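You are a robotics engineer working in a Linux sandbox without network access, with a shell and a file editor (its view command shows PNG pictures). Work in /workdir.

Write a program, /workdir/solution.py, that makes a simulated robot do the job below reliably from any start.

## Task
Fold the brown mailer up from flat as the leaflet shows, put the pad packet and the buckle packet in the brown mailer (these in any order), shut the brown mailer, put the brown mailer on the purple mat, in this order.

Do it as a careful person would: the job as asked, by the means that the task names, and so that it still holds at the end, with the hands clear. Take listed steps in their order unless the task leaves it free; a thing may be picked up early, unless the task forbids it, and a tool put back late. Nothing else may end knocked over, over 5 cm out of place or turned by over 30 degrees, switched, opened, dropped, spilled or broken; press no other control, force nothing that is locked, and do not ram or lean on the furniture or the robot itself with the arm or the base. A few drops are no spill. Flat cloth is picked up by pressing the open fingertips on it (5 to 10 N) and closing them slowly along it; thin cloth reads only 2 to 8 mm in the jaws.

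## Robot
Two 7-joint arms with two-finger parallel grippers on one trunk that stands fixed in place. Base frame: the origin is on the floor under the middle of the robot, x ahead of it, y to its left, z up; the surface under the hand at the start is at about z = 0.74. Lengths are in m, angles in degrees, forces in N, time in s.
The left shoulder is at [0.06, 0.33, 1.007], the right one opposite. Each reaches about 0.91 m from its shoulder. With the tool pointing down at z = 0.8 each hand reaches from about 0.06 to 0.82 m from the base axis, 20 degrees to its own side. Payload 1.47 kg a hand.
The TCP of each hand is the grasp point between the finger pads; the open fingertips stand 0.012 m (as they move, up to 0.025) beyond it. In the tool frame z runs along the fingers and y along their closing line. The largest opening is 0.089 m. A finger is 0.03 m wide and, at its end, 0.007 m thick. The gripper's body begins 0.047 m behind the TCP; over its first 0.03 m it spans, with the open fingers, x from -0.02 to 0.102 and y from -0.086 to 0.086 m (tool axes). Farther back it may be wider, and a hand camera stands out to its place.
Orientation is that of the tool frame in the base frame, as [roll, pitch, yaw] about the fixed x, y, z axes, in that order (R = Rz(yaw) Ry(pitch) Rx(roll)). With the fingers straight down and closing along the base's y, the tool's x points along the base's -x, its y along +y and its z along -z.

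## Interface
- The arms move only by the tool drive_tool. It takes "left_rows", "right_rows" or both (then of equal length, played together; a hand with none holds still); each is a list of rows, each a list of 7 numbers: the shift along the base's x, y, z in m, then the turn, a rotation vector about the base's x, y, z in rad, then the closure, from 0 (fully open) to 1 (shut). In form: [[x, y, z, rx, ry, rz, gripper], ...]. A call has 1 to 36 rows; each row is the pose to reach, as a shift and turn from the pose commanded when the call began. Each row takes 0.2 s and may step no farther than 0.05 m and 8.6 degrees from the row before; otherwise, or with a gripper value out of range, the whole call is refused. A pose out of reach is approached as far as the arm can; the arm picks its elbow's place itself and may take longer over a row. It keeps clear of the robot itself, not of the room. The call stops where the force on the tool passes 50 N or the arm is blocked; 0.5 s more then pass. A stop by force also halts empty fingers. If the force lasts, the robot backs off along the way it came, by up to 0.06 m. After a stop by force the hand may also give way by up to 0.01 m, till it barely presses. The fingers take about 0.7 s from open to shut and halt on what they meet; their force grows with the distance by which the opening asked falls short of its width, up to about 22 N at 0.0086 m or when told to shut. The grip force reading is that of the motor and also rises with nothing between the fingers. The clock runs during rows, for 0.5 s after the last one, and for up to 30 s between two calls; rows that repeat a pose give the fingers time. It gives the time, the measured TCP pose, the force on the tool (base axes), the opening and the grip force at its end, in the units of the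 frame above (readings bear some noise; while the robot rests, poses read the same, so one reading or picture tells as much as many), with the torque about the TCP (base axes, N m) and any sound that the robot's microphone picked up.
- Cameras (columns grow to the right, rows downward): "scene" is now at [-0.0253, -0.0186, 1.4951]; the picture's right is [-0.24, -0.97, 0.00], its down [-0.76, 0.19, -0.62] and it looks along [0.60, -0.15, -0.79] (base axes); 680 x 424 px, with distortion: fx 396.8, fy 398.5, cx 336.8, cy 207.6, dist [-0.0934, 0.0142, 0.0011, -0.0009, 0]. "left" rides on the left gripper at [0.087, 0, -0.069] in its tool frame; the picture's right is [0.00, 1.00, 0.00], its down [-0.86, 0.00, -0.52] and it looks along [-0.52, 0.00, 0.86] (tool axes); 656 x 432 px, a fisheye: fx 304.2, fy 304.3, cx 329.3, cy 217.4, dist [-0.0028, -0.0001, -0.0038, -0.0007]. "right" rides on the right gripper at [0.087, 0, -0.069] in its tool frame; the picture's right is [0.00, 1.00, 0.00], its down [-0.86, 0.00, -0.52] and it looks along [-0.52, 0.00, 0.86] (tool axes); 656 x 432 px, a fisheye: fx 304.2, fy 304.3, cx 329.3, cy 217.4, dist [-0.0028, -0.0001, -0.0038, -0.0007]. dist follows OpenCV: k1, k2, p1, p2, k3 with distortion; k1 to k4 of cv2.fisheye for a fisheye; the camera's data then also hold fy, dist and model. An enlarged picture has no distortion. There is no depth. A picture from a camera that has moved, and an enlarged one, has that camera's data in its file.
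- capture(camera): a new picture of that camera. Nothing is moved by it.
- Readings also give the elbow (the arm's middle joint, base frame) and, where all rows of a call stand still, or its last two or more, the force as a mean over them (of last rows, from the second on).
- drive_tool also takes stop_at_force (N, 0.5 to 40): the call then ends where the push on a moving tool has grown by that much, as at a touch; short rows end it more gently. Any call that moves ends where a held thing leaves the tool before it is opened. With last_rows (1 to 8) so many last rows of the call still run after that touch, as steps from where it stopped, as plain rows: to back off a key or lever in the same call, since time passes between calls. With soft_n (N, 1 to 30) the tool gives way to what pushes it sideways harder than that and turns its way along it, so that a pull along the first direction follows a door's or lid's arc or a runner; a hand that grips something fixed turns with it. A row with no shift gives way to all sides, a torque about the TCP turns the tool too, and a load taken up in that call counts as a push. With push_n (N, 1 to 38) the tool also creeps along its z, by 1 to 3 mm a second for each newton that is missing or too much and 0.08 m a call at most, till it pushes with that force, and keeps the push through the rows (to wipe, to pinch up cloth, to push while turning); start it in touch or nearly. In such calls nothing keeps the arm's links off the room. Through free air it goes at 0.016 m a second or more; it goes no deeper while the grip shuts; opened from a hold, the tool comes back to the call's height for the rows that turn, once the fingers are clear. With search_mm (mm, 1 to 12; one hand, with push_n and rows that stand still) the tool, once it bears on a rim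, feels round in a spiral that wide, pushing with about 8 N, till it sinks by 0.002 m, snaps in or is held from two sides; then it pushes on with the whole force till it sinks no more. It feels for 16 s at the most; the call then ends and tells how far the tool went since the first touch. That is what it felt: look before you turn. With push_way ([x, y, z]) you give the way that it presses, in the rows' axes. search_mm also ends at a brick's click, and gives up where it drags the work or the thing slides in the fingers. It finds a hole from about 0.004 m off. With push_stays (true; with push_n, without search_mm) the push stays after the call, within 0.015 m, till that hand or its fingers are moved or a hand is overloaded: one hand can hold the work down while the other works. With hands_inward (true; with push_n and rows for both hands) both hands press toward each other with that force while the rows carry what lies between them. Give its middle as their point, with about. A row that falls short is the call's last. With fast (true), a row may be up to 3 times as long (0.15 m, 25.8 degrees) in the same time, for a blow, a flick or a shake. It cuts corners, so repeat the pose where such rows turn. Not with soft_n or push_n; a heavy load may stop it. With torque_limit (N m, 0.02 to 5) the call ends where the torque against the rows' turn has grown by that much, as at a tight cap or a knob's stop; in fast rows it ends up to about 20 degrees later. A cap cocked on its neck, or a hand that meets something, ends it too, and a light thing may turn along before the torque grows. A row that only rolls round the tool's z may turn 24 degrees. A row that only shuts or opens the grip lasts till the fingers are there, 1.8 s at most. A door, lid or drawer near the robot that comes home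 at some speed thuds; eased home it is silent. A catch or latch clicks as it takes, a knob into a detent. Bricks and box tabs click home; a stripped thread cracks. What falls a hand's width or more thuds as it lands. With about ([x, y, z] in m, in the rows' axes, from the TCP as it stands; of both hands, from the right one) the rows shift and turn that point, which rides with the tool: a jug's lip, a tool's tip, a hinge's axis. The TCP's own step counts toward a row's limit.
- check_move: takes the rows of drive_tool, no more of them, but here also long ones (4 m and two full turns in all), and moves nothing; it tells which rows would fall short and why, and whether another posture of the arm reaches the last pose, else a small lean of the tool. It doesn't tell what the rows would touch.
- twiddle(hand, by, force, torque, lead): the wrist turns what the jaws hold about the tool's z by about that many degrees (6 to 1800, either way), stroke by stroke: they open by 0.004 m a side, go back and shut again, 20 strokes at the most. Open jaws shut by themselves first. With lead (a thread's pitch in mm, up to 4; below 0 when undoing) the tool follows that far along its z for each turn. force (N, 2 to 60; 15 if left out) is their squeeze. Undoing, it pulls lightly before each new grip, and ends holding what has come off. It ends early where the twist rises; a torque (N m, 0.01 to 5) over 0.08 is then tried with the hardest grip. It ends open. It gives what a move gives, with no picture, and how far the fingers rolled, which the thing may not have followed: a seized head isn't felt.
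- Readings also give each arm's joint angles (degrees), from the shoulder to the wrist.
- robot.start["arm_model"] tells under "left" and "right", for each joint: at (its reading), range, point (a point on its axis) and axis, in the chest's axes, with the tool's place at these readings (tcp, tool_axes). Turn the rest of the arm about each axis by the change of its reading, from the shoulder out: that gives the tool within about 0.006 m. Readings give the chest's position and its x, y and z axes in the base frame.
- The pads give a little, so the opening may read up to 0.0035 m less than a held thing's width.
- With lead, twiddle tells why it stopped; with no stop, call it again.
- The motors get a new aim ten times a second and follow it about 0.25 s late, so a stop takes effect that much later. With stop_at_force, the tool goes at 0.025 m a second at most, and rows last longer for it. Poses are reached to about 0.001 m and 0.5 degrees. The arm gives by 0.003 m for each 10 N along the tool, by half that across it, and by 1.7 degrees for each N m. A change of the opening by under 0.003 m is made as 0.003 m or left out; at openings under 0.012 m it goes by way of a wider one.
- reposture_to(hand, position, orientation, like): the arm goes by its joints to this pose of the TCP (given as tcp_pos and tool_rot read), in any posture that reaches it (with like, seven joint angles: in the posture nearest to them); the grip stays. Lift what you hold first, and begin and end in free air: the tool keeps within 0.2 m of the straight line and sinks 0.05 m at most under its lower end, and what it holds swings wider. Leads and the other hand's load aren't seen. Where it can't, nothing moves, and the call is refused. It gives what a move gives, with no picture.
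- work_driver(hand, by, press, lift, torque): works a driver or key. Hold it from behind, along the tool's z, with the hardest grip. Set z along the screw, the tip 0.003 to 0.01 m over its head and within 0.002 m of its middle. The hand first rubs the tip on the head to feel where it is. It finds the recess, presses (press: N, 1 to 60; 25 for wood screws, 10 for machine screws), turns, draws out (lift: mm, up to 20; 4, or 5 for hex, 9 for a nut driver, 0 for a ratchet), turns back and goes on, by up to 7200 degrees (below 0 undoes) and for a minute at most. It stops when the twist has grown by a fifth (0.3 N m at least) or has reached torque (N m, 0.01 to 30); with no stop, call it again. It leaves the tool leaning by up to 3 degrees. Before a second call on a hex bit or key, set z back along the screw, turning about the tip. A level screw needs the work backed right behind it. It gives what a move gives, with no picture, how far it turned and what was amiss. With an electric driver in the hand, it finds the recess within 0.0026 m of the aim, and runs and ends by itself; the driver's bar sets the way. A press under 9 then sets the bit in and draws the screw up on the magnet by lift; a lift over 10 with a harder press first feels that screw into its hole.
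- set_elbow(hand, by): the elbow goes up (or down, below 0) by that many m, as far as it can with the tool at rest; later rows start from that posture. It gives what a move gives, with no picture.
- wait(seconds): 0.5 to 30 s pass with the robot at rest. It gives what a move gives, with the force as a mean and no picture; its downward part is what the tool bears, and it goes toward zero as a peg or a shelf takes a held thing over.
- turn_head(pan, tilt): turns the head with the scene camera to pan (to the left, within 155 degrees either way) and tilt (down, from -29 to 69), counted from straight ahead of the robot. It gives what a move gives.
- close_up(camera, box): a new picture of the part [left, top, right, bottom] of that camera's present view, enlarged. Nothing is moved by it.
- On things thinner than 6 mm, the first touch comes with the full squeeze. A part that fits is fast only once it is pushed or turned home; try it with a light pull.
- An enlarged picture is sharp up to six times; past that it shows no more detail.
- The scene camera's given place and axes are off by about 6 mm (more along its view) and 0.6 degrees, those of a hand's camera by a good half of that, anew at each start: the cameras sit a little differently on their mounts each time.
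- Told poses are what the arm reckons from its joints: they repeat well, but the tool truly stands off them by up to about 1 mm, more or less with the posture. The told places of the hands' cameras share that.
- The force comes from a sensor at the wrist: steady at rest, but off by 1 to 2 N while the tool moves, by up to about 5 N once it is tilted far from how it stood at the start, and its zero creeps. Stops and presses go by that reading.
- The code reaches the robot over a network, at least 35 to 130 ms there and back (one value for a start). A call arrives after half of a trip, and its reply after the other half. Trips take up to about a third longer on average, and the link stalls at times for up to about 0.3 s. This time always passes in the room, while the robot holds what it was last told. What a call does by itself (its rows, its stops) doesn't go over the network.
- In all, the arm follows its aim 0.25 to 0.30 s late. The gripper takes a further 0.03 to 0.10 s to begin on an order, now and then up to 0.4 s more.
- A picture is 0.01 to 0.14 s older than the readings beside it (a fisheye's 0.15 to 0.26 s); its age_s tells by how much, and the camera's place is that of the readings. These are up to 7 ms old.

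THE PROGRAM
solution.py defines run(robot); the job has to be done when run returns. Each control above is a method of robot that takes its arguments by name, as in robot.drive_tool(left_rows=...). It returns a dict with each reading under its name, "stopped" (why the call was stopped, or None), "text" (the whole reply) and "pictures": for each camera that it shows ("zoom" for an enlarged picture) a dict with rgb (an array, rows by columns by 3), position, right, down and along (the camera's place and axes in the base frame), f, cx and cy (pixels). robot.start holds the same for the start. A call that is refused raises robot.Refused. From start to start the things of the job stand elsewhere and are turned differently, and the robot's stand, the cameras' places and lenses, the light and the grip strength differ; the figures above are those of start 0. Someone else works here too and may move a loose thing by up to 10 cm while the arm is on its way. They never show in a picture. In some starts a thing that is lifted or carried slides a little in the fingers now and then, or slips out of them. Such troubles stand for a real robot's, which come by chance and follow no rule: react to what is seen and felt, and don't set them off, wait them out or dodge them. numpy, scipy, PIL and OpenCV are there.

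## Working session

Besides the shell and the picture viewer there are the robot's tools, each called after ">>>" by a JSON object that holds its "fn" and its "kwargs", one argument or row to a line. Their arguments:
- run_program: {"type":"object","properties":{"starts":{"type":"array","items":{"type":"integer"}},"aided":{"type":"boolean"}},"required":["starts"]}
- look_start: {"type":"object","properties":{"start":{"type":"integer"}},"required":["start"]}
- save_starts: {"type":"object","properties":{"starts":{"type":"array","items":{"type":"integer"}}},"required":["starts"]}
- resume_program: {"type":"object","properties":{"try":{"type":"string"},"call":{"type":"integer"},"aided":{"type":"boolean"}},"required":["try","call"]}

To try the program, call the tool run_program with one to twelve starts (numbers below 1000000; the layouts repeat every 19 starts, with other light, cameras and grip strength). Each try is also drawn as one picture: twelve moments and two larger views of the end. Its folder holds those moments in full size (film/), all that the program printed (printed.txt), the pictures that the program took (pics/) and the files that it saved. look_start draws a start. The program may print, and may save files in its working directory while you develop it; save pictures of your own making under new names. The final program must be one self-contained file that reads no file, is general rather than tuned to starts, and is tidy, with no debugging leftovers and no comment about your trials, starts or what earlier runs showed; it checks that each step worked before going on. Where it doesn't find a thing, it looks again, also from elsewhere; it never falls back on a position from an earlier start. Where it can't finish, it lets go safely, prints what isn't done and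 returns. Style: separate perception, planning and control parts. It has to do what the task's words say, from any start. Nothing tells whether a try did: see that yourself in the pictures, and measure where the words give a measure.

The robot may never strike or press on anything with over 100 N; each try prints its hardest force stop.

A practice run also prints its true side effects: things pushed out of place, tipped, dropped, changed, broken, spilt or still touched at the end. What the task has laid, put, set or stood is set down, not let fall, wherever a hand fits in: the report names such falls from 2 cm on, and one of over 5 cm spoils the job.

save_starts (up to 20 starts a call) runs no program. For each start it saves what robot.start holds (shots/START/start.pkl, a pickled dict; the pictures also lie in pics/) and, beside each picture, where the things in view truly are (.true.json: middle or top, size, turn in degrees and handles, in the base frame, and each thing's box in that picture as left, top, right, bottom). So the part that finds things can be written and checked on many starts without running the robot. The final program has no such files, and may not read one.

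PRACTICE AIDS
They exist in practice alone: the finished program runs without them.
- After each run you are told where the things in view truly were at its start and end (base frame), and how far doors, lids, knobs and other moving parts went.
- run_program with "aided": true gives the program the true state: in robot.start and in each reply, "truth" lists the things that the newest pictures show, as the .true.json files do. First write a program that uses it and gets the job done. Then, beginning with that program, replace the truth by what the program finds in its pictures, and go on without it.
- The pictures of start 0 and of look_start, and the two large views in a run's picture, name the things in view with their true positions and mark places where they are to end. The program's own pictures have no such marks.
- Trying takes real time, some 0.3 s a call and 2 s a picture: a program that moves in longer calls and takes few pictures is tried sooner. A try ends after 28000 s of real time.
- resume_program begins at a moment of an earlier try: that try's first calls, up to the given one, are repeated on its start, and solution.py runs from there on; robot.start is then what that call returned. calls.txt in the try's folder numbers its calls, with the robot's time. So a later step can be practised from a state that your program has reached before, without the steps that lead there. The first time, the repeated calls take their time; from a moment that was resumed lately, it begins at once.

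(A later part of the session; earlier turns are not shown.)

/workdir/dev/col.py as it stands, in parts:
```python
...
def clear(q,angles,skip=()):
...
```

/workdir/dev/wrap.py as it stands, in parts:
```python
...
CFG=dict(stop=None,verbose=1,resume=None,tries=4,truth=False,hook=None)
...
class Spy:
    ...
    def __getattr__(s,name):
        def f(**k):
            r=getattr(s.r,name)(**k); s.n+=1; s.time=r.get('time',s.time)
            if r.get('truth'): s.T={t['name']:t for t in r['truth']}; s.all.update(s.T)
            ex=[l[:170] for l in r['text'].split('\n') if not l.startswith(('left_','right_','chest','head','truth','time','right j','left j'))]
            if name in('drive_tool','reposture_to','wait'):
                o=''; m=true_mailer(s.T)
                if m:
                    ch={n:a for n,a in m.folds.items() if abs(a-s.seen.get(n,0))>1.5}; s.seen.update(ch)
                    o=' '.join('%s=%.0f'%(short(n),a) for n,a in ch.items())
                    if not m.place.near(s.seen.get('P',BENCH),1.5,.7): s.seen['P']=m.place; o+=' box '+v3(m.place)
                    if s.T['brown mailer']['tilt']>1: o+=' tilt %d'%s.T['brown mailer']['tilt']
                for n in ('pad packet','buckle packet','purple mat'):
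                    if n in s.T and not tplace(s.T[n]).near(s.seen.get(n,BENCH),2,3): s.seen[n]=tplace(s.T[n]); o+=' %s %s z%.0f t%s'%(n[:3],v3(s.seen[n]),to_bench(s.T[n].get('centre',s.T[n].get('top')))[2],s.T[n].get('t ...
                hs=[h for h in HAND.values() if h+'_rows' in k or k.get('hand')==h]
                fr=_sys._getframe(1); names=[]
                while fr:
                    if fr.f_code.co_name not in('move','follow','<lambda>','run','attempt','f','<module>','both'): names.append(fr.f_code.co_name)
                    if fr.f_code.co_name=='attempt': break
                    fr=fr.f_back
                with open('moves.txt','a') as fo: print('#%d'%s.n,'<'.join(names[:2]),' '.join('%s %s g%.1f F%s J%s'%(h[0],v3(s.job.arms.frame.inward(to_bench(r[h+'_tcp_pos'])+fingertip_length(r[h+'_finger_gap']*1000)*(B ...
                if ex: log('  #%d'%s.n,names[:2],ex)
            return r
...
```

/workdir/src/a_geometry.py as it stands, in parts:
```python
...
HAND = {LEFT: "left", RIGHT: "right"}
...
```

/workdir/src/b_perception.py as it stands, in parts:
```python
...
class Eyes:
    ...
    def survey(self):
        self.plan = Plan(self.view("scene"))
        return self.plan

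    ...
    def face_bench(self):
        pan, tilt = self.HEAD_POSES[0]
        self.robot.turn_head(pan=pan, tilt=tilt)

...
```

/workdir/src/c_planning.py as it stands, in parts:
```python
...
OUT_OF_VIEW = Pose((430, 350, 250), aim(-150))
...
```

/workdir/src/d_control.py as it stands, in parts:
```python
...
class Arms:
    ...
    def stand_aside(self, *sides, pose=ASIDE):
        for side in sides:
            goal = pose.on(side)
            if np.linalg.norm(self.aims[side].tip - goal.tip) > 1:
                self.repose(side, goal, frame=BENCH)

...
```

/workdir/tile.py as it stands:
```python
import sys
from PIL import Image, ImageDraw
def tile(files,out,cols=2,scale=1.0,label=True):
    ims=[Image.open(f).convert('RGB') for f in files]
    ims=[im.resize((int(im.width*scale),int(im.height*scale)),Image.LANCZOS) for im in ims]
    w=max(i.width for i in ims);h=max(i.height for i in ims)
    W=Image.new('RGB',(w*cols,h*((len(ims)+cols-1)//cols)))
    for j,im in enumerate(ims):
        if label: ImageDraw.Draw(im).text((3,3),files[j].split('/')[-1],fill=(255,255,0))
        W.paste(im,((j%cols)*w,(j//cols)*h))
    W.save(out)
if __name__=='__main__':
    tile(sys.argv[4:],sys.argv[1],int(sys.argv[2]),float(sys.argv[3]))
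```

```bash
cd /workdir; cat src/e_job.py
```

```text
# ================================================================================================
# The job
# ================================================================================================

class Job:
    """The steps of the job, each checked by eye or by feel and tried again where it failed."""

    def __init__(self, robot):
        self.arms, self.eyes = Arms(robot), Eyes(robot)
        self.route = []
        self.steps = [
            ("lay the blank out", self.lay_out),
            ("fold the front wall up", self.fold_front),
            ("fold the back wall up", self.fold_back),
            ("fold the right ears in", lambda: self.fold_ears(RIGHT)),
            ("roll the right wall over", lambda: self.roll_side(RIGHT)),
            ("fold the left ears in", lambda: self.fold_ears(LEFT)),
            ("roll the left wall over", lambda: self.roll_side(LEFT)),
            ("lock the left wall", lambda: self.lock_side(LEFT)),
            ("lock the right wall", lambda: self.lock_side(RIGHT)),
            ("put the buckle packet in", lambda: self.pack("buckle")),
            ("put the pad packet in", lambda: self.pack("pad")),
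            ("fold the tuck flap", self.fold_tuck),
            ("fold the right wing", lambda: self.fold_wing(RIGHT)),
            ("fold the left wing", lambda: self.fold_wing(LEFT)),
            ("shut the lid", self.shut),
            ("put the mailer on the mat", self.dispatch),
        ]
        self.holder = None

    def run(self):
        while self.steps:
            self.attempt(self.steps[0][1])
            self.steps.pop(0)

    def attempt(self, step, tries=4):
        for tries_left in reversed(range(tries)):
            try:
                return step()
            except Hitch as hitch:
                if not tries_left:
                    raise GiveUp(hitch) from hitch
                self.withdraw()

    def withdraw(self):
        """Let go of whatever is held and take both hands out of the way."""
        arms = self.arms
        self.holder = None
        for side in HAND:
            if arms.aimed(side).tip[2] < 150:
                eased = arms.relaxed(side).but(gap=min(max(arms.gap(side) + 12, 25), FULL_GAP))
                arms.follow(side, [eased] * 3 + [eased.moved(*-90 * eased.axes[:, 2])])
        arms.stand_aside(*HAND)

    # --- Looking --------------------------------------------------------------------------------

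    def find(self, what, finder):
        found = self.eyes.search(finder)
        if found is None:
            raise Hitch(f"the {what} is not in sight")
        return found

    def locate(self):
        """Look at the mailer and take its frame for the moves to come."""
        self.eyes.inspect()
        if not self.eyes.track():
            self.withdraw()
            self.find("mailer", self.eyes.find_mailer)
            raise Hitch("the mailer is not where it was")
        self.arms.frame = self.eyes.mailer.place

    def fold(self, name):
        return self.eyes.mailer.folds.get(name, 0)

    # --- Holding --------------------------------------------------------------------------------

    def hold_down(self, spot, force):
        """Press the card on the table with the left hand."""
        arms = self.arms
        self.let_go()
        arms.repose(LEFT, spot.moved(-70, -10, 130))
        self.locate()
        arms.follow(LEFT, [spot.moved(z=80)])
        arms.press(LEFT, spot, force)
        self.holder = LEFT, spot

    def hold_wall(self, side, grip):
        """Pinch a finished side wall."""
        arms = self.arms
        if self.holder and self.holder[0] == side and self.holder[1] is grip:
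            return
        self.let_go()
        above = grip.but(gap=30).moved(*-75 * grip.axes[:, 2])
        arms.repose(side, above.moved(80, 0, 20).on(side), LEANING_POSTURE)
        self.locate()
        closing = [grip.but(gap=gap) for gap in (30, 14, 0, 0, 0)]
        arms.follow(side, on_side(side, [above, *closing, grip.moved(z=-4)]))
        if not 7.5 < arms.gap(side) < 12:
            raise Hitch("the wall is not between the fingers")
        self.holder = side, grip

    def let_go(self):
        """Take the holding hand off the mailer and out of the way."""
        if not self.holder:
            return
        (side, spot), self.holder = self.holder, None
        arms = self.arms
        if spot is WALL_GRIP or spot is WALL_PINCH:
            eased = arms.aimed(side).but(z=arms.relaxed(side).tip[2])
            opened = eased.but(gap=30)
            arms.follow(side, [eased, *[opened] * 3, opened.moved(*-75 * eased.axes[:, 2])])
        else:
            arms.lift(side, 85)
        arms.follow(side, [arms.aimed(side).but(x=170 * side, z=120).moved(y=-15)])
        arms.stand_aside(side)

    # --- Laying the blank out -------------------------------------------------------------------

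    def lay_out(self):
        arms, eyes = self.arms, self.eyes
        arms.stand_aside(*HAND, pose=OUT_OF_VIEW)
        eyes.face_bench()
        start = self.find("blank", eyes.find_mailer)
        mat = self.find("mat", Plan.mat)
        depth = eyes.plan.free_depth(-200, 160)
        route = drag_route(start, work_place(mat, depth), mat, depth, eyes.plan.corners[0, 1])
        self.route = [start, *route]
        for name in PACKET_SIZE:
            if clearance(self.find_packet(name), self.route) < 35:
                self.attempt(lambda: self.park(name, self.pick(name)))
        for goal in route:
            self.drag(goal, *((7, 1.5) if goal is route[-1] else (25, 12)))
        self.calibrate()

    def drag(self, goal, distance, angle):
        arms, eyes = self.arms, self.eyes
        arms.frame = BENCH
        for _ in range(12):
            place = eyes.mailer.place
            if place.near(goal, distance, angle):
                return
            paths = drag_stroke(place, goal)
            if arms.aimed(RIGHT).tip[2] > 100:
                for side, path in paths.items():
                    arms.repose(side, path[0].moved(50 * side, 0, 70), LEANING_POSTURE)
                paths = {side: path[:1] for side, path in paths.items()}
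            arms.move(paths)
            self.find("blank", eyes.find_mailer)
        raise Hitch("the blank does not slide")

    def calibrate(self):
        arms, eyes = self.arms, self.eyes
        arms.frame, views = eyes.mailer.place, []
        for side in HAND:
            arms.repose(side, CALIBRATION_POSES[0].on(side))
        first, last = CALIBRATION_POSES
        for path in ([first], [Pose((first.tip + last.tip) / 2, aim(155)), last]):
            arms.move({side: on_side(side, path + path[-1:] * 2) for side in HAND},
                      swing=16, fast=True)
            views += [eyes.view(camera) for camera in HAND.values()]
        arms.stand_aside(*HAND)
        if not eyes.calibrate(views):
            raise Hitch("the cameras do not agree on the blank")
        eyes.assume(dict.fromkeys(list(PANELS)[1:], 0))
        arms.frame = eyes.mailer.place

    # --- Folding the tray -----------------------------------------------------------------------

    def fold_front(self):
        arms, eyes = self.arms, self.eyes
        self.hold_down(FRONT_HOLD, 30)
        self.locate()
        arms.repose(RIGHT, FRONT_PEEL.hover().moved(x=90))
        if self.fold("front") < 12:
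            arms.crack(RIGHT, FRONT_PEEL)
        else:
            arms.follow(RIGHT, [FRONT_PEEL.hover().moved(x=35)])
        arms.crease(RIGHT, *front_crease(), seconds=4)
        arms.stand_aside(RIGHT)
        self.let_go()
        eyes.inspect()
        angle = eyes.read({a: {"front": a, **{f"{word} front ear": -30 * (a > 60)
                                              for word in HAND.values()}}
                           for a in range(0, 111, 3)})
        if angle < 70:
            raise Hitch("the front wall does not stand")

    def fold_back(self):
        arms, eyes = self.arms, self.eyes
        if self.fold("back") < 25:
            self.hold_down(BACK_HOLD, 20)
            self.locate()
            arms.repose(RIGHT, BACK_PEEL.hover().moved(x=60, y=-40))
            arms.crack(RIGHT, BACK_PEEL)
            arms.follow(RIGHT, BACK_PEEL.raise_to(95))
            arms.follow(RIGHT, back_release())
            eyes.assume({"back": 39})
            arms.lift(LEFT, 90)
            arms.follow(LEFT, [FLAP_HOLD.moved(z=90)])
            arms.press(LEFT, FLAP_HOLD, 25)
            self.holder = LEFT, FLAP_HOLD
        else:
            self.hold_down(FLAP_HOLD, 25)
            arms.repose(RIGHT, Pose((220, 60, 190), aim(0)))
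        arms.crease(RIGHT, *back_crease(min(self.fold("back") - 3, 70)), seconds=4)
        arms.stand_aside(RIGHT)
        self.let_go()
        eyes.inspect()
        angle = eyes.read({a: {"back": a, **{f"{word} back ear": -30 * (a > 60)
                                             for word in HAND.values()}}
                           for a in range(0, 111, 2)})
        eyes.read_fold("front", 60, 100, 2)
        if angle < 84:
            raise Hitch("the back wall does not stand")

    def hold_for(self, side):
        """Steady the tray while the hand of a side builds that side."""
        if side == LEFT:
            self.hold_wall(RIGHT, WALL_PINCH)
        elif self.fold("left wall") > 80:
            self.hold_wall(LEFT, WALL_PINCH)
        elif not self.holder:
            self.hold_down(FLOOR_HOLD, 18)

    def fold_ears(self, side):
        arms, eyes = self.arms, self.eyes
        ears = {1: f"{HAND[side]} back ear", -1: f"{HAND[side]} front ear"}
        self.hold_for(side)
        self.locate()
        for way, name in ears.items():
            if self.fold(name) < 75:
                come, bend, leave = ear_crease(side, way)
                arms.crease(side, come + bend, leave, seconds=3.5)
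        arms.stand_aside(side)
        eyes.assume(dict.fromkeys(ears.values(), 92))
        eyes.inspect()
        eyes.read_fold("back", 64, 100, 2)
        eyes.read_fold("front", 64, 100, 2)
        if min([eyes.read_fold(name, -40, 120, 4) for name in ears.values()]) < 75:
            raise Hitch("an ear does not stay folded")

    def read_side(self, side):
        self.eyes.inspect()
        return self.eyes.read({shape: roll_folds(side, shape) for shape in ROLL_SHAPES})

    def roll_side(self, side):
        arms, peel = self.arms, SIDE_PEEL[side]
        shape = self.read_side(side)
        if shape in ("rolled", "seated"):
            return
        self.hold_for(side)
        self.locate()
        if shape == "sprung":
            arms.follow(side, roll_gather(side))
        else:
            arms.follow(side, [peel.hover()])
            if shape == "flat":
                arms.crack(side, peel)
            arms.follow(side, peel.raise_to(100) + roll_over(side))
        arms.follow(side, roll_home(side))
        if not 7.5 < arms.gap(side) < 12:
            raise Hitch("the side wall did not close")
        self.eyes.assume(roll_folds(side, "rolled"))
        arms.follow(side, [arms.aimed(side).moved(z=-6)])
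        if side == LEFT:
            self.holder = LEFT, WALL_PINCH
        self.let_go()
        self.holder = RIGHT, WALL_PINCH

    def lock_side(self, side):
        """Press on a rolled wall's crest, so that its tab goes home in the floor."""
        arms, pose = self.arms, CREST_PRESS.on(side)
        if self.holder and self.holder[0] == side:
            self.let_go()
        self.roll_side(side)
        self.locate()
        arms.follow(side, [pose.but(z=100), pose])
        arms.tare(side)
        for height in range(64, 46, -3):
            arms.follow(side, [pose.but(z=height)])
            if arms.force(side)[2] > 14:
                break
        arms.wait(2)
        crest = arms.relaxed(side).tip[2]
        arms.follow(side, [pose.but(z=62), pose.but(z=100), pose.but(x=170 * side, z=120)])
        arms.stand_aside(side)
        if not 57 < crest < 63:
            raise Hitch("the side wall did not lock")
        self.eyes.assume({**roll_folds(side, "seated"), "front": 90, "back": 90})

    # --- Handling the packets -------------------------------------------------------------------

    def find_packet(self, name):
        self.arms.stand_aside(LEFT, pose=OUT_OF_VIEW)
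        return self.find(f"{name} packet", lambda plan: plan.packets().get(name))

    def pick(self, name):
        """Take a packet in the left hand and lift it off the table. Gives the grasp."""
        arms, eyes = self.arms, self.eyes
        arms.frame = BENCH
        near = self.find_packet(name)
        place, _ = fit_packet(eyes.plan.view, name, near)
        grasp = choose_grasp(name, place)
        spot = grasp.pose(place.x, place.y)
        overhead = spot.moved(*(-60 * heading(grasp.camera) * (grasp.lean > 0)) + 60 * Z)
        arms.repose(LEFT, overhead.moved(z=30))
        for pose in (overhead, spot.moved(z=35)):
            if pose is not overhead:
                pose = grasp.pose(place.x, place.y).moved(z=35)
            arms.follow(LEFT, [pose.but(gap=min(grasp.width + 26, FULL_GAP))] * 3)
            seen, score = fit_packet(eyes.view("left"), name, place)
            if score < 0.5:
                raise Hitch(f"the {name} packet is not where it was")
            if pose is overhead:
                place = seen
                grasp = grasp._replace(camera=grasp.camera + wrap(seen.yaw - grasp.camera, 90))
        spot = grasp.pose(place.x, place.y)
        if arms.follow(LEFT, [spot.but(gap=arms.aimed(LEFT).gap)], step=5, stop_at_force=8):
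            raise Hitch("a finger came down on something")
        arms.follow(LEFT, [spot.but(gap=grasp.width - 10)] * 5)
        arms.follow(LEFT, [arms.aimed(LEFT).moved(z=z) for z in (8, 24)], holding=True)
        if abs(arms.gap(LEFT) - grasp.width) > 5:
            raise Hitch(f"the {name} packet is not in the fingers")
        return grasp

    def set_down(self, pose):
        """Lower the held packet to a pose, or until it bears, and let go of it."""
        arms = self.arms
        pose = pose.but(gap=arms.aimed(LEFT).gap)
        arms.follow(LEFT, [pose], step=5, holding=True, stop_at_force=5)
        if arms.aimed(LEFT).tip[2] > pose.tip[2] + 12:
            raise Hitch("the packet came down on something")
        opened = arms.aimed(LEFT).but(gap=arms.gap(LEFT) + 8)
        arms.follow(LEFT, [opened] * 4 + [opened.moved(z=20), opened.moved(z=85)])

    def park(self, name, grasp):
        """Put a held packet down out of the blank's way."""
        arms, plan = self.arms, self.eyes.plan
        others = [centre for other, centre in plan.packets().items() if other != name]
        x, y, _ = parking_spot(arms.aimed(LEFT).tip, others, self.route, plan.corners)
        arms.follow(LEFT, [arms.aimed(LEFT).but(x, y)], step=25, holding=True)
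        self.set_down(grasp.pose(x, y))

    def pack(self, name):
        arms = self.arms
        grasp = self.pick(name)
        if grasp.lean != GRASP_LEAN or grasp.width != PACKET_SIZE[name][1]:
            self.park(name, grasp)
            grasp = self.pick(name)
        self.locate()
        path, berth = into_tray(name, arms.aimed(LEFT), grasp)
        arms.follow(LEFT, [pose.but(gap=arms.aimed(LEFT).gap) for pose in path],
                    step=25, holding=True)
        self.set_down(berth)
        arms.follow(LEFT, [arms.aimed(LEFT).but(x=-170, z=120)])
        arms.stand_aside(LEFT, pose=OUT_OF_VIEW)
        self.locate()

    # --- Shutting and carrying ------------------------------------------------------------------

    def fold_tuck(self):
        arms = self.arms
        self.hold_wall(LEFT, WALL_GRIP)
        self.locate()
        come, bend, leave = tuck_crease()
        arms.repose(RIGHT, come[0].moved(x=30), TUCK_POSTURE)
        arms.follow(RIGHT, come)
        arms.crease(RIGHT, bend, leave, seconds=4)
        arms.stand_aside(RIGHT)
        self.eyes.inspect()
        if self.eyes.read_fold("tuck", 0, 100, 4) < 55:
            raise Hitch("the tuck flap does not stay folded")

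    def fold_wing(self, side):
        arms = self.arms
        self.hold_wall(-side, WALL_GRIP)
        self.locate()
        come, bend, leave = wing_crease(side)
        arms.repose(side, come[0], WING_POSTURE)
        arms.crease(side, come + bend, leave, seconds=4)
        arms.stand_aside(side)
        self.eyes.inspect()
        if self.eyes.read_fold(f"{HAND[side]} wing", 0, 120, 4) < 78:
            raise Hitch("the wing does not stay folded")

    def shut(self):
        arms, eyes = self.arms, self.eyes
        self.let_go()
        come, steer, press = lid_shutting()
        arms.repose(RIGHT, CREST_HOLD.moved(80, -10, 60))
        self.locate()
        arms.follow(RIGHT, [CREST_HOLD.moved(*shift) for shift in (
            (30, -10, 50), (5, 0, 12), (0, 0, 3), (0, 0, 0), (0, 0, -3), (0, -1, -6))])
        self.holder = RIGHT, CREST_HOLD
        arms.repose(LEFT, come[0])
        arms.follow(LEFT, come)
        arms.follow(LEFT, steer + press, step=10)
        arms.wait(3)
        arms.follow(LEFT, [press[-1].moved(z=10), press[-1].moved(z=50),
                           press[-1].but(x=-170, z=130)])
        arms.stand_aside(LEFT)
        self.let_go()
        eyes.assume({"tuck": 90})
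        eyes.inspect()
        if eyes.read_fold("lid", 0, 93) < 84:
            raise Hitch("the lid does not stay shut")

    def dispatch(self):
        arms, eyes = self.arms, self.eyes
        arms.stand_aside(RIGHT, pose=OUT_OF_VIEW)
        goal = spot_on_mat(self.find("mat", Plan.mat))
        start_lean, end_lean = carrying_lean(eyes.mailer.place), carrying_lean(goal)
        for side, pose in clamp(-40, start_lean, 60).items():
            arms.repose(side, pose, LEANING_POSTURE if side == LEFT else None)
        self.locate()
        start = arms.frame

        def both(pairs):
            arms.move({side: [pair[side] for pair in pairs] for side in HAND}, step=20)

        both([clamp(-12, start_lean)])
        arms.tare(RIGHT)
        both([clamp(squeeze, start_lean) for squeeze in (-2, 4.5, 4.5)])
        if arms.force(RIGHT)[0] < 3:
            raise Hitch("the hands do not bear on the mailer")
        both([clamp(4.5, start_lean, lift) for lift in (3, 8, 14)])
        arms.frame = BENCH
        both([{side: pose.out_of(Place(*(1 - s) * np.array(start) + s * np.array(goal)))
               for side, pose in clamp(4.5, start_lean + s * (end_lean - start_lean), 14).items()}
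              for s in np.linspace(0, 1, 13)[1:]])
        arms.frame = goal
        eyes.mailer = Mailer(goal, eyes.mailer.folds)
        both([clamp(squeeze, end_lean, lift) for squeeze, lift in (
            (4.5, 8), (4.5, 4), (4.5, 1), (4.5, 1), (0, 1), (-4, 1), (-14, 1), (-25, 100))])
        arms.stand_aside(*HAND, pose=OUT_OF_VIEW)
        self.locate()
        if not arms.frame.near(self.find("mat", Plan.mat), 30, 10):
            raise Hitch("the mailer is not on the mat")


def run(robot):
    job = Job(robot)
    try:
        job.run()
    except (GiveUp, Hitch, robot.Refused) as trouble:
        print(f"Stopped: {trouble}. Not done: {', '.join(what for what, _ in job.steps)}.")
        try:
            job.withdraw()
        except (Hitch, robot.Refused) as trouble:
            print(f"The hands could not be taken clear: {trouble}.")
```

```bash
cd /workdir; ls runs/049_start10; cat runs/049_start10/log.txt | cut -c1-250; cut -c1-330 runs/049_start10/moves.txt
```

```text
004_scene.pkl
005_scene.pkl
006_scene.pkl
007_scene.pkl
011_scene.pkl
021_scene.pkl
022_scene.pkl
023_scene.pkl
024_scene.pkl
028_scene.pkl
calls.txt
film
film.png
log.txt
moves.txt
pics
printed.txt
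solution.py
states.txt
#0 t=0 real=0 lay the blank out
  #4 find -24.1,492.7,-13.5 err -5.3,10.1,-0.2
  #11 find -24.1,492.5,-13.5 err -5.3,9.9,-0.2
  #13 ['drag', 'lay_out'] ['stops so far: 1, the hardest at 50 N', 'stopped in row 3 (left hand): the force on the tool passed its limit at 50 N (the readings are from after the stop); the commanded pose is now the measured one']
  #13 HITCH stopped in row 3 (left hand): the force on the tool passed its limit at 50 N (the readings are from after the stop); the commanded pose is now the measured one
  #14 ['withdraw'] ['stops so far: 1, the hardest at 50 N']
  #15 ['withdraw'] ['stops so far: 1, the hardest at 50 N']
  #16 ['repose', 'stand_aside'] ['stops so far: 1, the hardest at 50 N']
  #17 ['repose', 'stand_aside'] ['stops so far: 1, the hardest at 50 N']
  #18 ['repose', 'stand_aside'] ['stops so far: 1, the hardest at 50 N']
  #19 ['repose', 'stand_aside'] ['stops so far: 1, the hardest at 50 N']
  #21 find -15.8,387.7,-6.9 err -5.8,9.7,-0.0
  #25 ['repose', 'drag'] ['stops so far: 1, the hardest at 50 N']
  #26 ['repose', 'drag'] ['stops so far: 1, the hardest at 50 N']
  #27 ['drag', 'lay_out'] ['stops so far: 1, the hardest at 50 N']
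  #28 find -16.1,387.9,-6.9 err -6.1,9.9,-0.0
  #29 ['drag', 'lay_out'] ['stops so far: 2, the hardest at 50 N', 'stopped in row 16 (right hand): the force on the tool passed its limit at 50 N (the readings are from after the stop); the commanded pose is now the measured one']
  #29 HITCH stopped in row 16 (right hand): the force on the tool passed its limit at 50 N (the readings are from after the stop); the commanded pose is now the measured one
GIVEUP stopped in row 16 (right hand): the force on the tool passed its limit at 50 N (the readings are from after the stop); the commanded pose is now the measured one
#1 repose<stand_aside l -429.9,349.9,250.1 g88.8 F0.1,-0.1,-0.1 J-31,-34,10,141,6,73,-145 |  box -18.8,482.6,-13.3 pad -320.0,728.0,15.0 z8 t0 buc -427.0,710.0,-87.0 z8 t0 pur 350.0,570.0,0.0 z2 tNone
#2 repose<stand_aside r 430.4,349.4,249.7 g88.8 F0.1,0.1,-0.4 J-32,-34,10,142,6,73,-145 | 
#8 repose<drag l -135.8,527.8,101.4 g88.8 F0.3,0.1,0.0 J-53,22,70,136,-30,19,-95 | 
#9 repose<drag r 102.1,500.9,101.3 g88.8 F0.0,0.5,0.2 J-50,19,72,139,-31,17,-88 | 
#10 drag<lay_out l -86.0,528.4,31.9 g0.0 F0.0,0.2,-0.2 J-24,27,44,133,-43,11,-80 r 52.2,500.8,31.5 g0.0 F0.0,0.5,0.3 J-17,25,42,134,-47,10,-70 | 
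#12 drag<lay_out l -79.7,368.3,4.3 g0.0 F-1.6,2.1,8.7 J46,9,-20,159,-48,-13,-59 r 59.4,389.6,3.7 g0.0 F1.7,2.8,8.1 J34,14,-10,147,-80,-10,-28 |  box -12.2,381.6,-6.9
#13 drag<lay_out l -81.4,365.0,4.8 g0.0 F-0.2,0.0,2.7 J77,16,-54,156,-67,-21,-38 r 59.6,384.2,3.8 g0.0 F0.4,-1.0,4.7 J44,14,-19,148,-79,-12,-28 |  box -11.2,379.0,-6.5
#14 withdraw l -104.7,339.1,86.6 g24.8 F0.1,0.1,0.1 J63,-4,-28,141,-175,-21,77 | 
#15 withdraw r 82.9,361.4,86.9 g24.8 F-0.1,0.2,0.3 J116,13,-92,139,-133,-27,31 |  box -9.9,378.0,-6.9
#16 repose<stand_aside l -250.0,439.9,170.3 g24.8 F0.1,0.2,-0.2 J-84,53,111,133,-49,78,-98 | 
#17 repose<stand_aside r 249.8,439.7,170.2 g24.8 F-0.1,0.4,0.0 J-84,53,111,133,-49,79,-98 | 
#18 repose<stand_aside l -430.5,350.1,249.8 g24.8 F0.2,-0.2,-0.4 J-30,-34,9,139,5,75,-144 | 
#19 repose<stand_aside r 430.0,349.4,249.8 g24.8 F0.1,0.3,0.0 J-30,-34,9,140,5,75,-144 | 
#25 repose<drag l -128.8,417.9,101.7 g24.8 F0.0,-0.3,-0.2 J-85,40,104,153,-63,32,-65 | 
#26 repose<drag r 110.2,402.3,101.3 g24.8 F0.2,0.7,0.2 J-84,37,107,154,-62,29,-62 | 
#27 drag<lay_out l -79.0,418.5,31.3 g0.0 F0.7,0.0,-0.1 J-47,26,69,147,-78,14,-44 r 60.5,402.7,31.7 g0.0 F0.1,0.6,0.3 J-40,21,65,148,-76,10,-41 | 
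#29 drag<lay_out l -77.4,358.0,4.5 g0.0 F0.1,0.7,0.4 J-41,23,65,151,-103,11,-15 r 62.6,352.5,4.6 g0.0 F-0.1,-0.7,4.5 J-32,20,59,150,-101,9,-13 |  box -8.1,335.4,-4.7
```

```bash
cd /workdir; cat dev/per.py dev/kin.py dev/col.py; sed -i "s/'right j','left j'))\]/'right j','left j','stops so'))]/" dev/wrap.py; grep -n "def drag" -A22 dev/st.py | head -60
```

```text
import pickle,json,glob,time,sys
for f in ('a_geometry','b_perception'): exec(open(f'/workdir/src/{f}.py').read())
np.set_printoptions(precision=1,suppress=True,linewidth=200)
def tplace(t):
    p=to_bench(t.get('centre',t.get('top'))); return Place(p[0],p[1],wrap(t['yaw']+90))
def pd(a,b,per=360): return 'None' if a is None else '(%.1f %.1f %.1f)'%(a.x-b.x,a.y-b.y,wrap(a.yaw-b.yaw,per))
def overlay(view,m,im=None,col=(255,255,0)):
    im=view.rgb.copy() if im is None else im
    p=CARD.edges(m)[0]; vis=~CARD.hidden(m,p,view.eye)
    for u,v in view.project(p[vis]):
        if 0<=u<im.shape[1]-1 and 0<=v<im.shape[0]-1: im[int(round(v)),int(round(u))]=col; im[int(round(v)),int(round(u))-1]=col
    return im
def show(ims,cols=3,scale=1,fn='/workdir/pics/t.png'):
    ims=[cv2.resize(np.uint8(np.clip(i,0,255)),None,fx=scale,fy=scale,interpolation=cv2.INTER_AREA) for i in ims]
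    ims=[np.dstack([i]*3) if i.ndim==2 else i for i in ims]
    h=max(i.shape[0] for i in ims); w=max(i.shape[1] for i in ims); W=np.zeros((h*((len(ims)+cols-1)//cols),w*cols,3),np.uint8)
    for j,i in enumerate(ims): W[j//cols*h:j//cols*h+i.shape[0],j%cols*w:j%cols*w+i.shape[1]]=i
    cv2.imwrite(fn,W[:,:,::-1])
def shot(k):
    s=pickle.load(open(f'/workdir/shots/{k}/start.pkl','rb')); T={}
    for f in glob.glob(f'/workdir/shots/{k}/pics/*.true.json'): T.update({t['name']:t for t in json.load(open(f))['things']})
    return s,T
exec(open('/workdir/dev/col.py').read())
import pickle
from scipy.optimize import least_squares
AM=pickle.load(open('/workdir/shots/10/start.pkl','rb'))['arm_model']
RNG=np.array(AM['right']['range'])
def fk(h,J,pts=False):
    m=AM[h]; R=np.eye(3); t=np.zeros(3); P=[]
    for q,q0,p,a in zip(J,m['at'],m['point'],m['axis']):
        p=np.array(p); P.append(R@p+t+[0,0,1.007]); Q=rot(a,q-q0); t=R@(p-Q@p)+t; R=R@Q
    out=R@np.array(m['tcp'])+t+[0,0,1.007],R@np.array(m['tool_axes']).T
    return (out,P) if pts else out
class FB:
    o=np.array([.475,.04,.74]); W=rz(-90)
    to_tcp=Bot.to_tcp; from_tcp=Bot.from_tcp
fb=FB()
def ik(h,q,J0,w=1e-3):
    p,R,_=fb.to_tcp(q); J0=np.array(J0,float)
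    def f(J):
        a,B=fk(h,J); return np.r_[(a-p)*1000,np.degrees(Rot.from_matrix(B@R.T).as_rotvec()),w*(J-J0)]
    r=least_squares(f,np.clip(J0,RNG[:,0]+.1,RNG[:,1]-.1),bounds=RNG.T); return r.x,np.linalg.norm(r.fun[:6])
def swivel(h,J):
    _,P=fk(h,J,True); S,E,W=P[0],P[3],P[4]; u=(W-S)/np.linalg.norm(W-S); up=Z-u*(u@Z); up/=np.linalg.norm(up); out=np.cross(u,up)*SIDE[h]
    return np.degrees(np.arctan2((E-S)@out,(E-S)@up))
def iks(h,q,J0,sw):
    p,R,_=fb.to_tcp(q); J0=np.array(J0,float)
    def f(J):
        a,B=fk(h,J); return np.r_[(a-p)*1000,np.degrees(Rot.from_matrix(B@R.T).as_rotvec()),.3*(swivel(h,J)-sw)]
    r=least_squares(f,np.clip(J0,RNG[:,0]+.1,RNG[:,1]-.1),bounds=RNG.T); return r.x,np.linalg.norm(r.fun[:6])
def jpath(h,A,B,n=8,g=0):
    for t in np.linspace(0,1,n+1):
        q=fb.from_tcp(*fk(h,np.array(A)+(np.array(B)-np.array(A))*t),g); print('  ',q.p.round(),split(q.R)[0].round(),split(q.R)[1].round())
exec(open('/workdir/dev/lib.py').read()); print=_print
exec(open('/workdir/dev/model.py').read()); exec(open('/workdir/dev/st.py').read())
import cv2
from scipy.spatial import ConvexHull
def samples(poly):
    poly=np.array(poly,float); pts=[a+(c-a)*t for a,c in zip(poly,np.roll(poly,-1,0)) for t in np.arange(0,1,3/np.linalg.norm(c-a))]
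    lo,hi=poly.min(0),poly.max(0)
    pts+=[(x,y) for x in np.arange(lo[0],hi[0],5) for y in np.arange(lo[1],hi[1],5) if cv2.pointPolygonTest(poly.astype(np.float32),(float(x),float(y)),False)>0]
    return np.c_[np.array(pts),np.full(len(pts),1.5)]
SAM={n:samples(v[3]) for n,v in PANELS.items()}
import functools
@functools.lru_cache(None)
def hand(gap):
    g=gap/2; d=tip_len(gap)-tip_len(0); out={}
    def loft(*secs): return np.array([(x,y,-s) for s,x0,x1,y0,y1 in secs for x in (x0,x1) for y in (y0,y1)],float)
    for k in (1,-1):
        out['fing%d'%k]=loft((0,-15,15,k*g,k*(g+6.5)),(40,-15,15,k*g,k*(g+8)))
        out['rib%d'%k]=loft((8,-6,6,k*g,k*(g+8)),(32,-6,6,k*g,k*(g+13)))
        out['link%d'%k]=loft((32,-9,9,k*g,k*(g+13)),(52,-13,13,k*g,k*(g+32)),(66,-13,13,k*g*.6,k*(g+34)),(80+d,-9,9,k*20,k*(48+g*.85)))
    out['shell']=loft((70+d,-18,18,-52,52),(102+d,-25,25,-51,51),(160+d,-36,36,-42,42))
    c=[(np.cos(a),np.sin(a)) for a in np.arange(12)*np.pi/6]
    out['cone']=np.array([(r*x,r*y,-s-d) for s,r in ((105,23),(150,38),(175,44),(300,46)) for x,y in c])
    out['cam']=loft((90+d,70,104,-17,17),(125+d,70,104,-17,17)); out['arm']=loft((110+d,70,90,-7,7),(150+d,25,45,-7,7))
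    out['plug']=loft((105+d,-58,-25,-18,18),(145+d,-58,-25,-18,18))
    return {n:(v,np.unique(ConvexHull(v).equations.round(5),axis=0)) for n,v in out.items()}
def clear(q,angles,skip=()):
    T=place(angles); res=[]; Hd=hand(round(q.gap))
    for n in PANELS:
        p=((SAM[n]@T[n][0].T+T[n][1])-q.p)@q.R
        for m,(v,E) in Hd.items():
            if n in skip and m[:3] in ('fin','rib'): continue
            res.append(((p@E[:,:3].T+E[:,3]).max(1).min()-1.5,n,m))
    res+=[((v@q.R.T+q.p)[:,2].min(),'table',m) for m,(v,E) in Hd.items() if m[:3] not in('fin','rib')]
    return min(res)
def apart(a,c):
    best=(1e9,)
    for m,(v,E) in hand(round(a.gap)).items():
        for n,(w,G) in hand(round(c.gap)).items():
            V=v@a.R.T+a.p; W=w@c.R.T+c.p; N=np.r_[E[:,:3]@a.R.T,-G[:,:3]@c.R.T,np.eye(3),-np.eye(3)]
            best=min(best,(((W@N.T).min(0)-(V@N.T).max(0)).max(),m,n))
    return best
def draw(items,fn='/workdir/pics/t.png',sc=1.1):
    rows=[]
    for u,v in ((X,Y),(X,Z),(Y,Z)):
        row=[]
        for angles,qs in items:
            im=np.full((300,380,3),255,np.uint8); o=np.array([190,170 if v is Y else 280])
            def px(p): return (np.c_[p@u,-(p@v)]*sc*.85+o).astype(np.int32)
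            T=place(angles)
            for n,d in PANELS.items(): cv2.polylines(im,[px(np.c_[np.array(d[3]),np.full(len(d[3]),1.5)]@T[n][0].T+T[n][1])],True,(30,100,170),1,cv2.LINE_AA)
            for q,c in zip(qs,((200,50,0),(0,140,0))):
                for w,_ in hand(round(q.gap)).values(): cv2.polylines(im,[cv2.convexHull(px(w@q.R.T+q.p))],True,c,1,cv2.LINE_AA)
            row.append(im)
        rows.append(np.hstack(row))
    cv2.imwrite(fn,np.vstack(rows))
40:def drag(b,x,y,yaw):
41-    for k in range(8):
42-        b.true_frame(); cur=np.degrees(np.arctan2(b.W[1,0],b.W[0,0]))
43-        d=np.array([x,y])-b.o[:2]; da=yaw-cur
44-        if np.hypot(*d)<.005 and abs(da)<2: break
45-        L=Pose((-160,0,3),aim(-70),0); R=Pose((160,0,3),aim(-110),0)
46-        b.go(left=[L.but(z=40),L.but(z=6),L.but(z=-1)],right=[R.but(z=40),R.but(z=6),R.but(z=-1)])
47-        b.frame(*(b.o[:2]+1.5*d),cur+1.3*da); b.go(left=L.but(z=-1),right=R.but(z=-1),step=10,turn=4)
48-        b.go(left=L.but(z=40),right=R.but(z=40))
49-    b.go(left=L.but(z=120),right=R.but(z=120))
50-def back(b):
51-    b.go(left=[b.at('left').but(z=90),Pose((-10,-8,90),aim(-80,180,35),0)])
52-    hold(b,'left',Pose((-10,-8,3),aim(-80,180,35),0),20); b.true_frame()
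53-    f=Flap((95,51.5,1.5),Y,145.1,(cosd(19.5),-sind(19.5),0))
54-    b.go(right=b.at('right').but(y=100))
55-    assert crack(b,'right',f,5.5,15,40,3)
56-    assert b.things['brown mailer back wall']['now']>2
57-    b.go(right=[f.carry(4,6,-6)]+[f.carry(a,6+max(0,a-35)/5,3*cosd(a)) for a in range(4,46,4)]); b.show('right'); b.state()
58-    b.go(right=[f.carry(a,6+max(0,a-35)/5,3*cosd(a)) for a in range(50,96,5)]); b.show('right'); b.state(); b.snap()
59-    b.go(right=[f.carry(a,18,0) for a in range(85,30,-10)]+[f.carry(35,18,-20),f.carry(35,-50,-20)]); b.state('rel')
60-    unhold(b,'left',20)
61-    b.go(left=[b.at('left').but(z=90),Pose((-170,0,90),aim(0,180,40),70)])
62-    hold(b,'left',Pose((-170,0,3),aim(0,180,40),70),25); b.true_frame()
```

```bash
cd /workdir; ls runs/049_start10/pics; python3 tile.py pics/t.png 2 1.0 $(ls runs/049_start10/pics/*scene.png | sed -n '2p;7p')
```

```text
000_left.json
000_left.png
000_right.json
000_right.png
000_scene.json
000_scene.png
005_scene.json
005_scene.png
006_scene.json
006_scene.png
007_scene.json
007_scene.png
008_scene.json
008_scene.png
013_scene.json
013_scene.png
028_scene.json
028_scene.png
029_scene.json
029_scene.png
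030_scene.json
030_scene.png
031_scene.json
031_scene.png
036_scene.json
036_scene.png
```

View /workdir/pics/t.png

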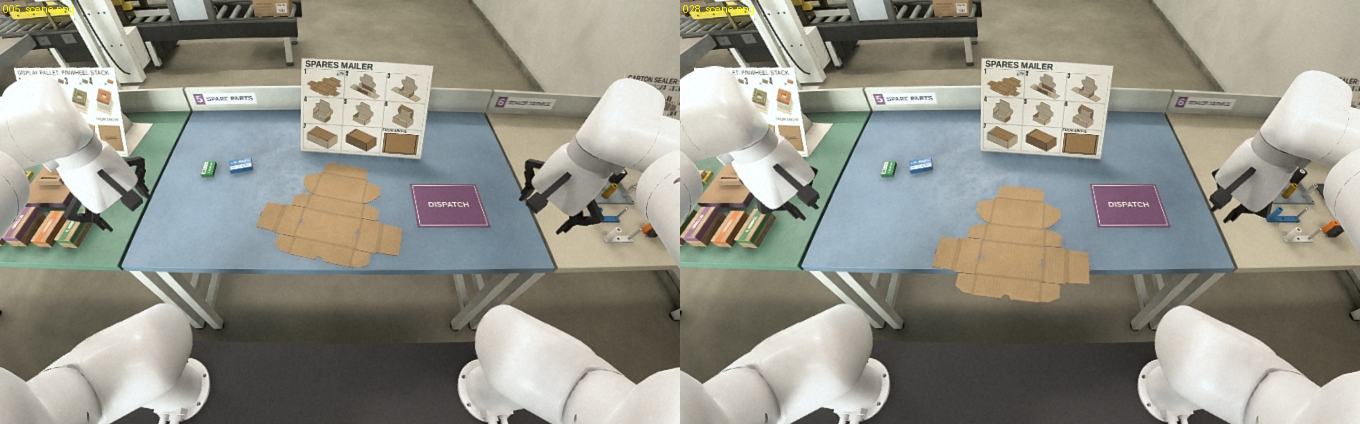

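```bash
cd /workdir; cat > dev/hook.py <<'E'
def _hook(job,spy):
    job.arms.stand_aside(*HAND, pose=OUT_OF_VIEW); job.eyes.face_bench(); job.eyes.survey(); job.steps.clear()
CFG['hook']=_hook
E
./mk "truth=False"
```

```text
(no output)
```

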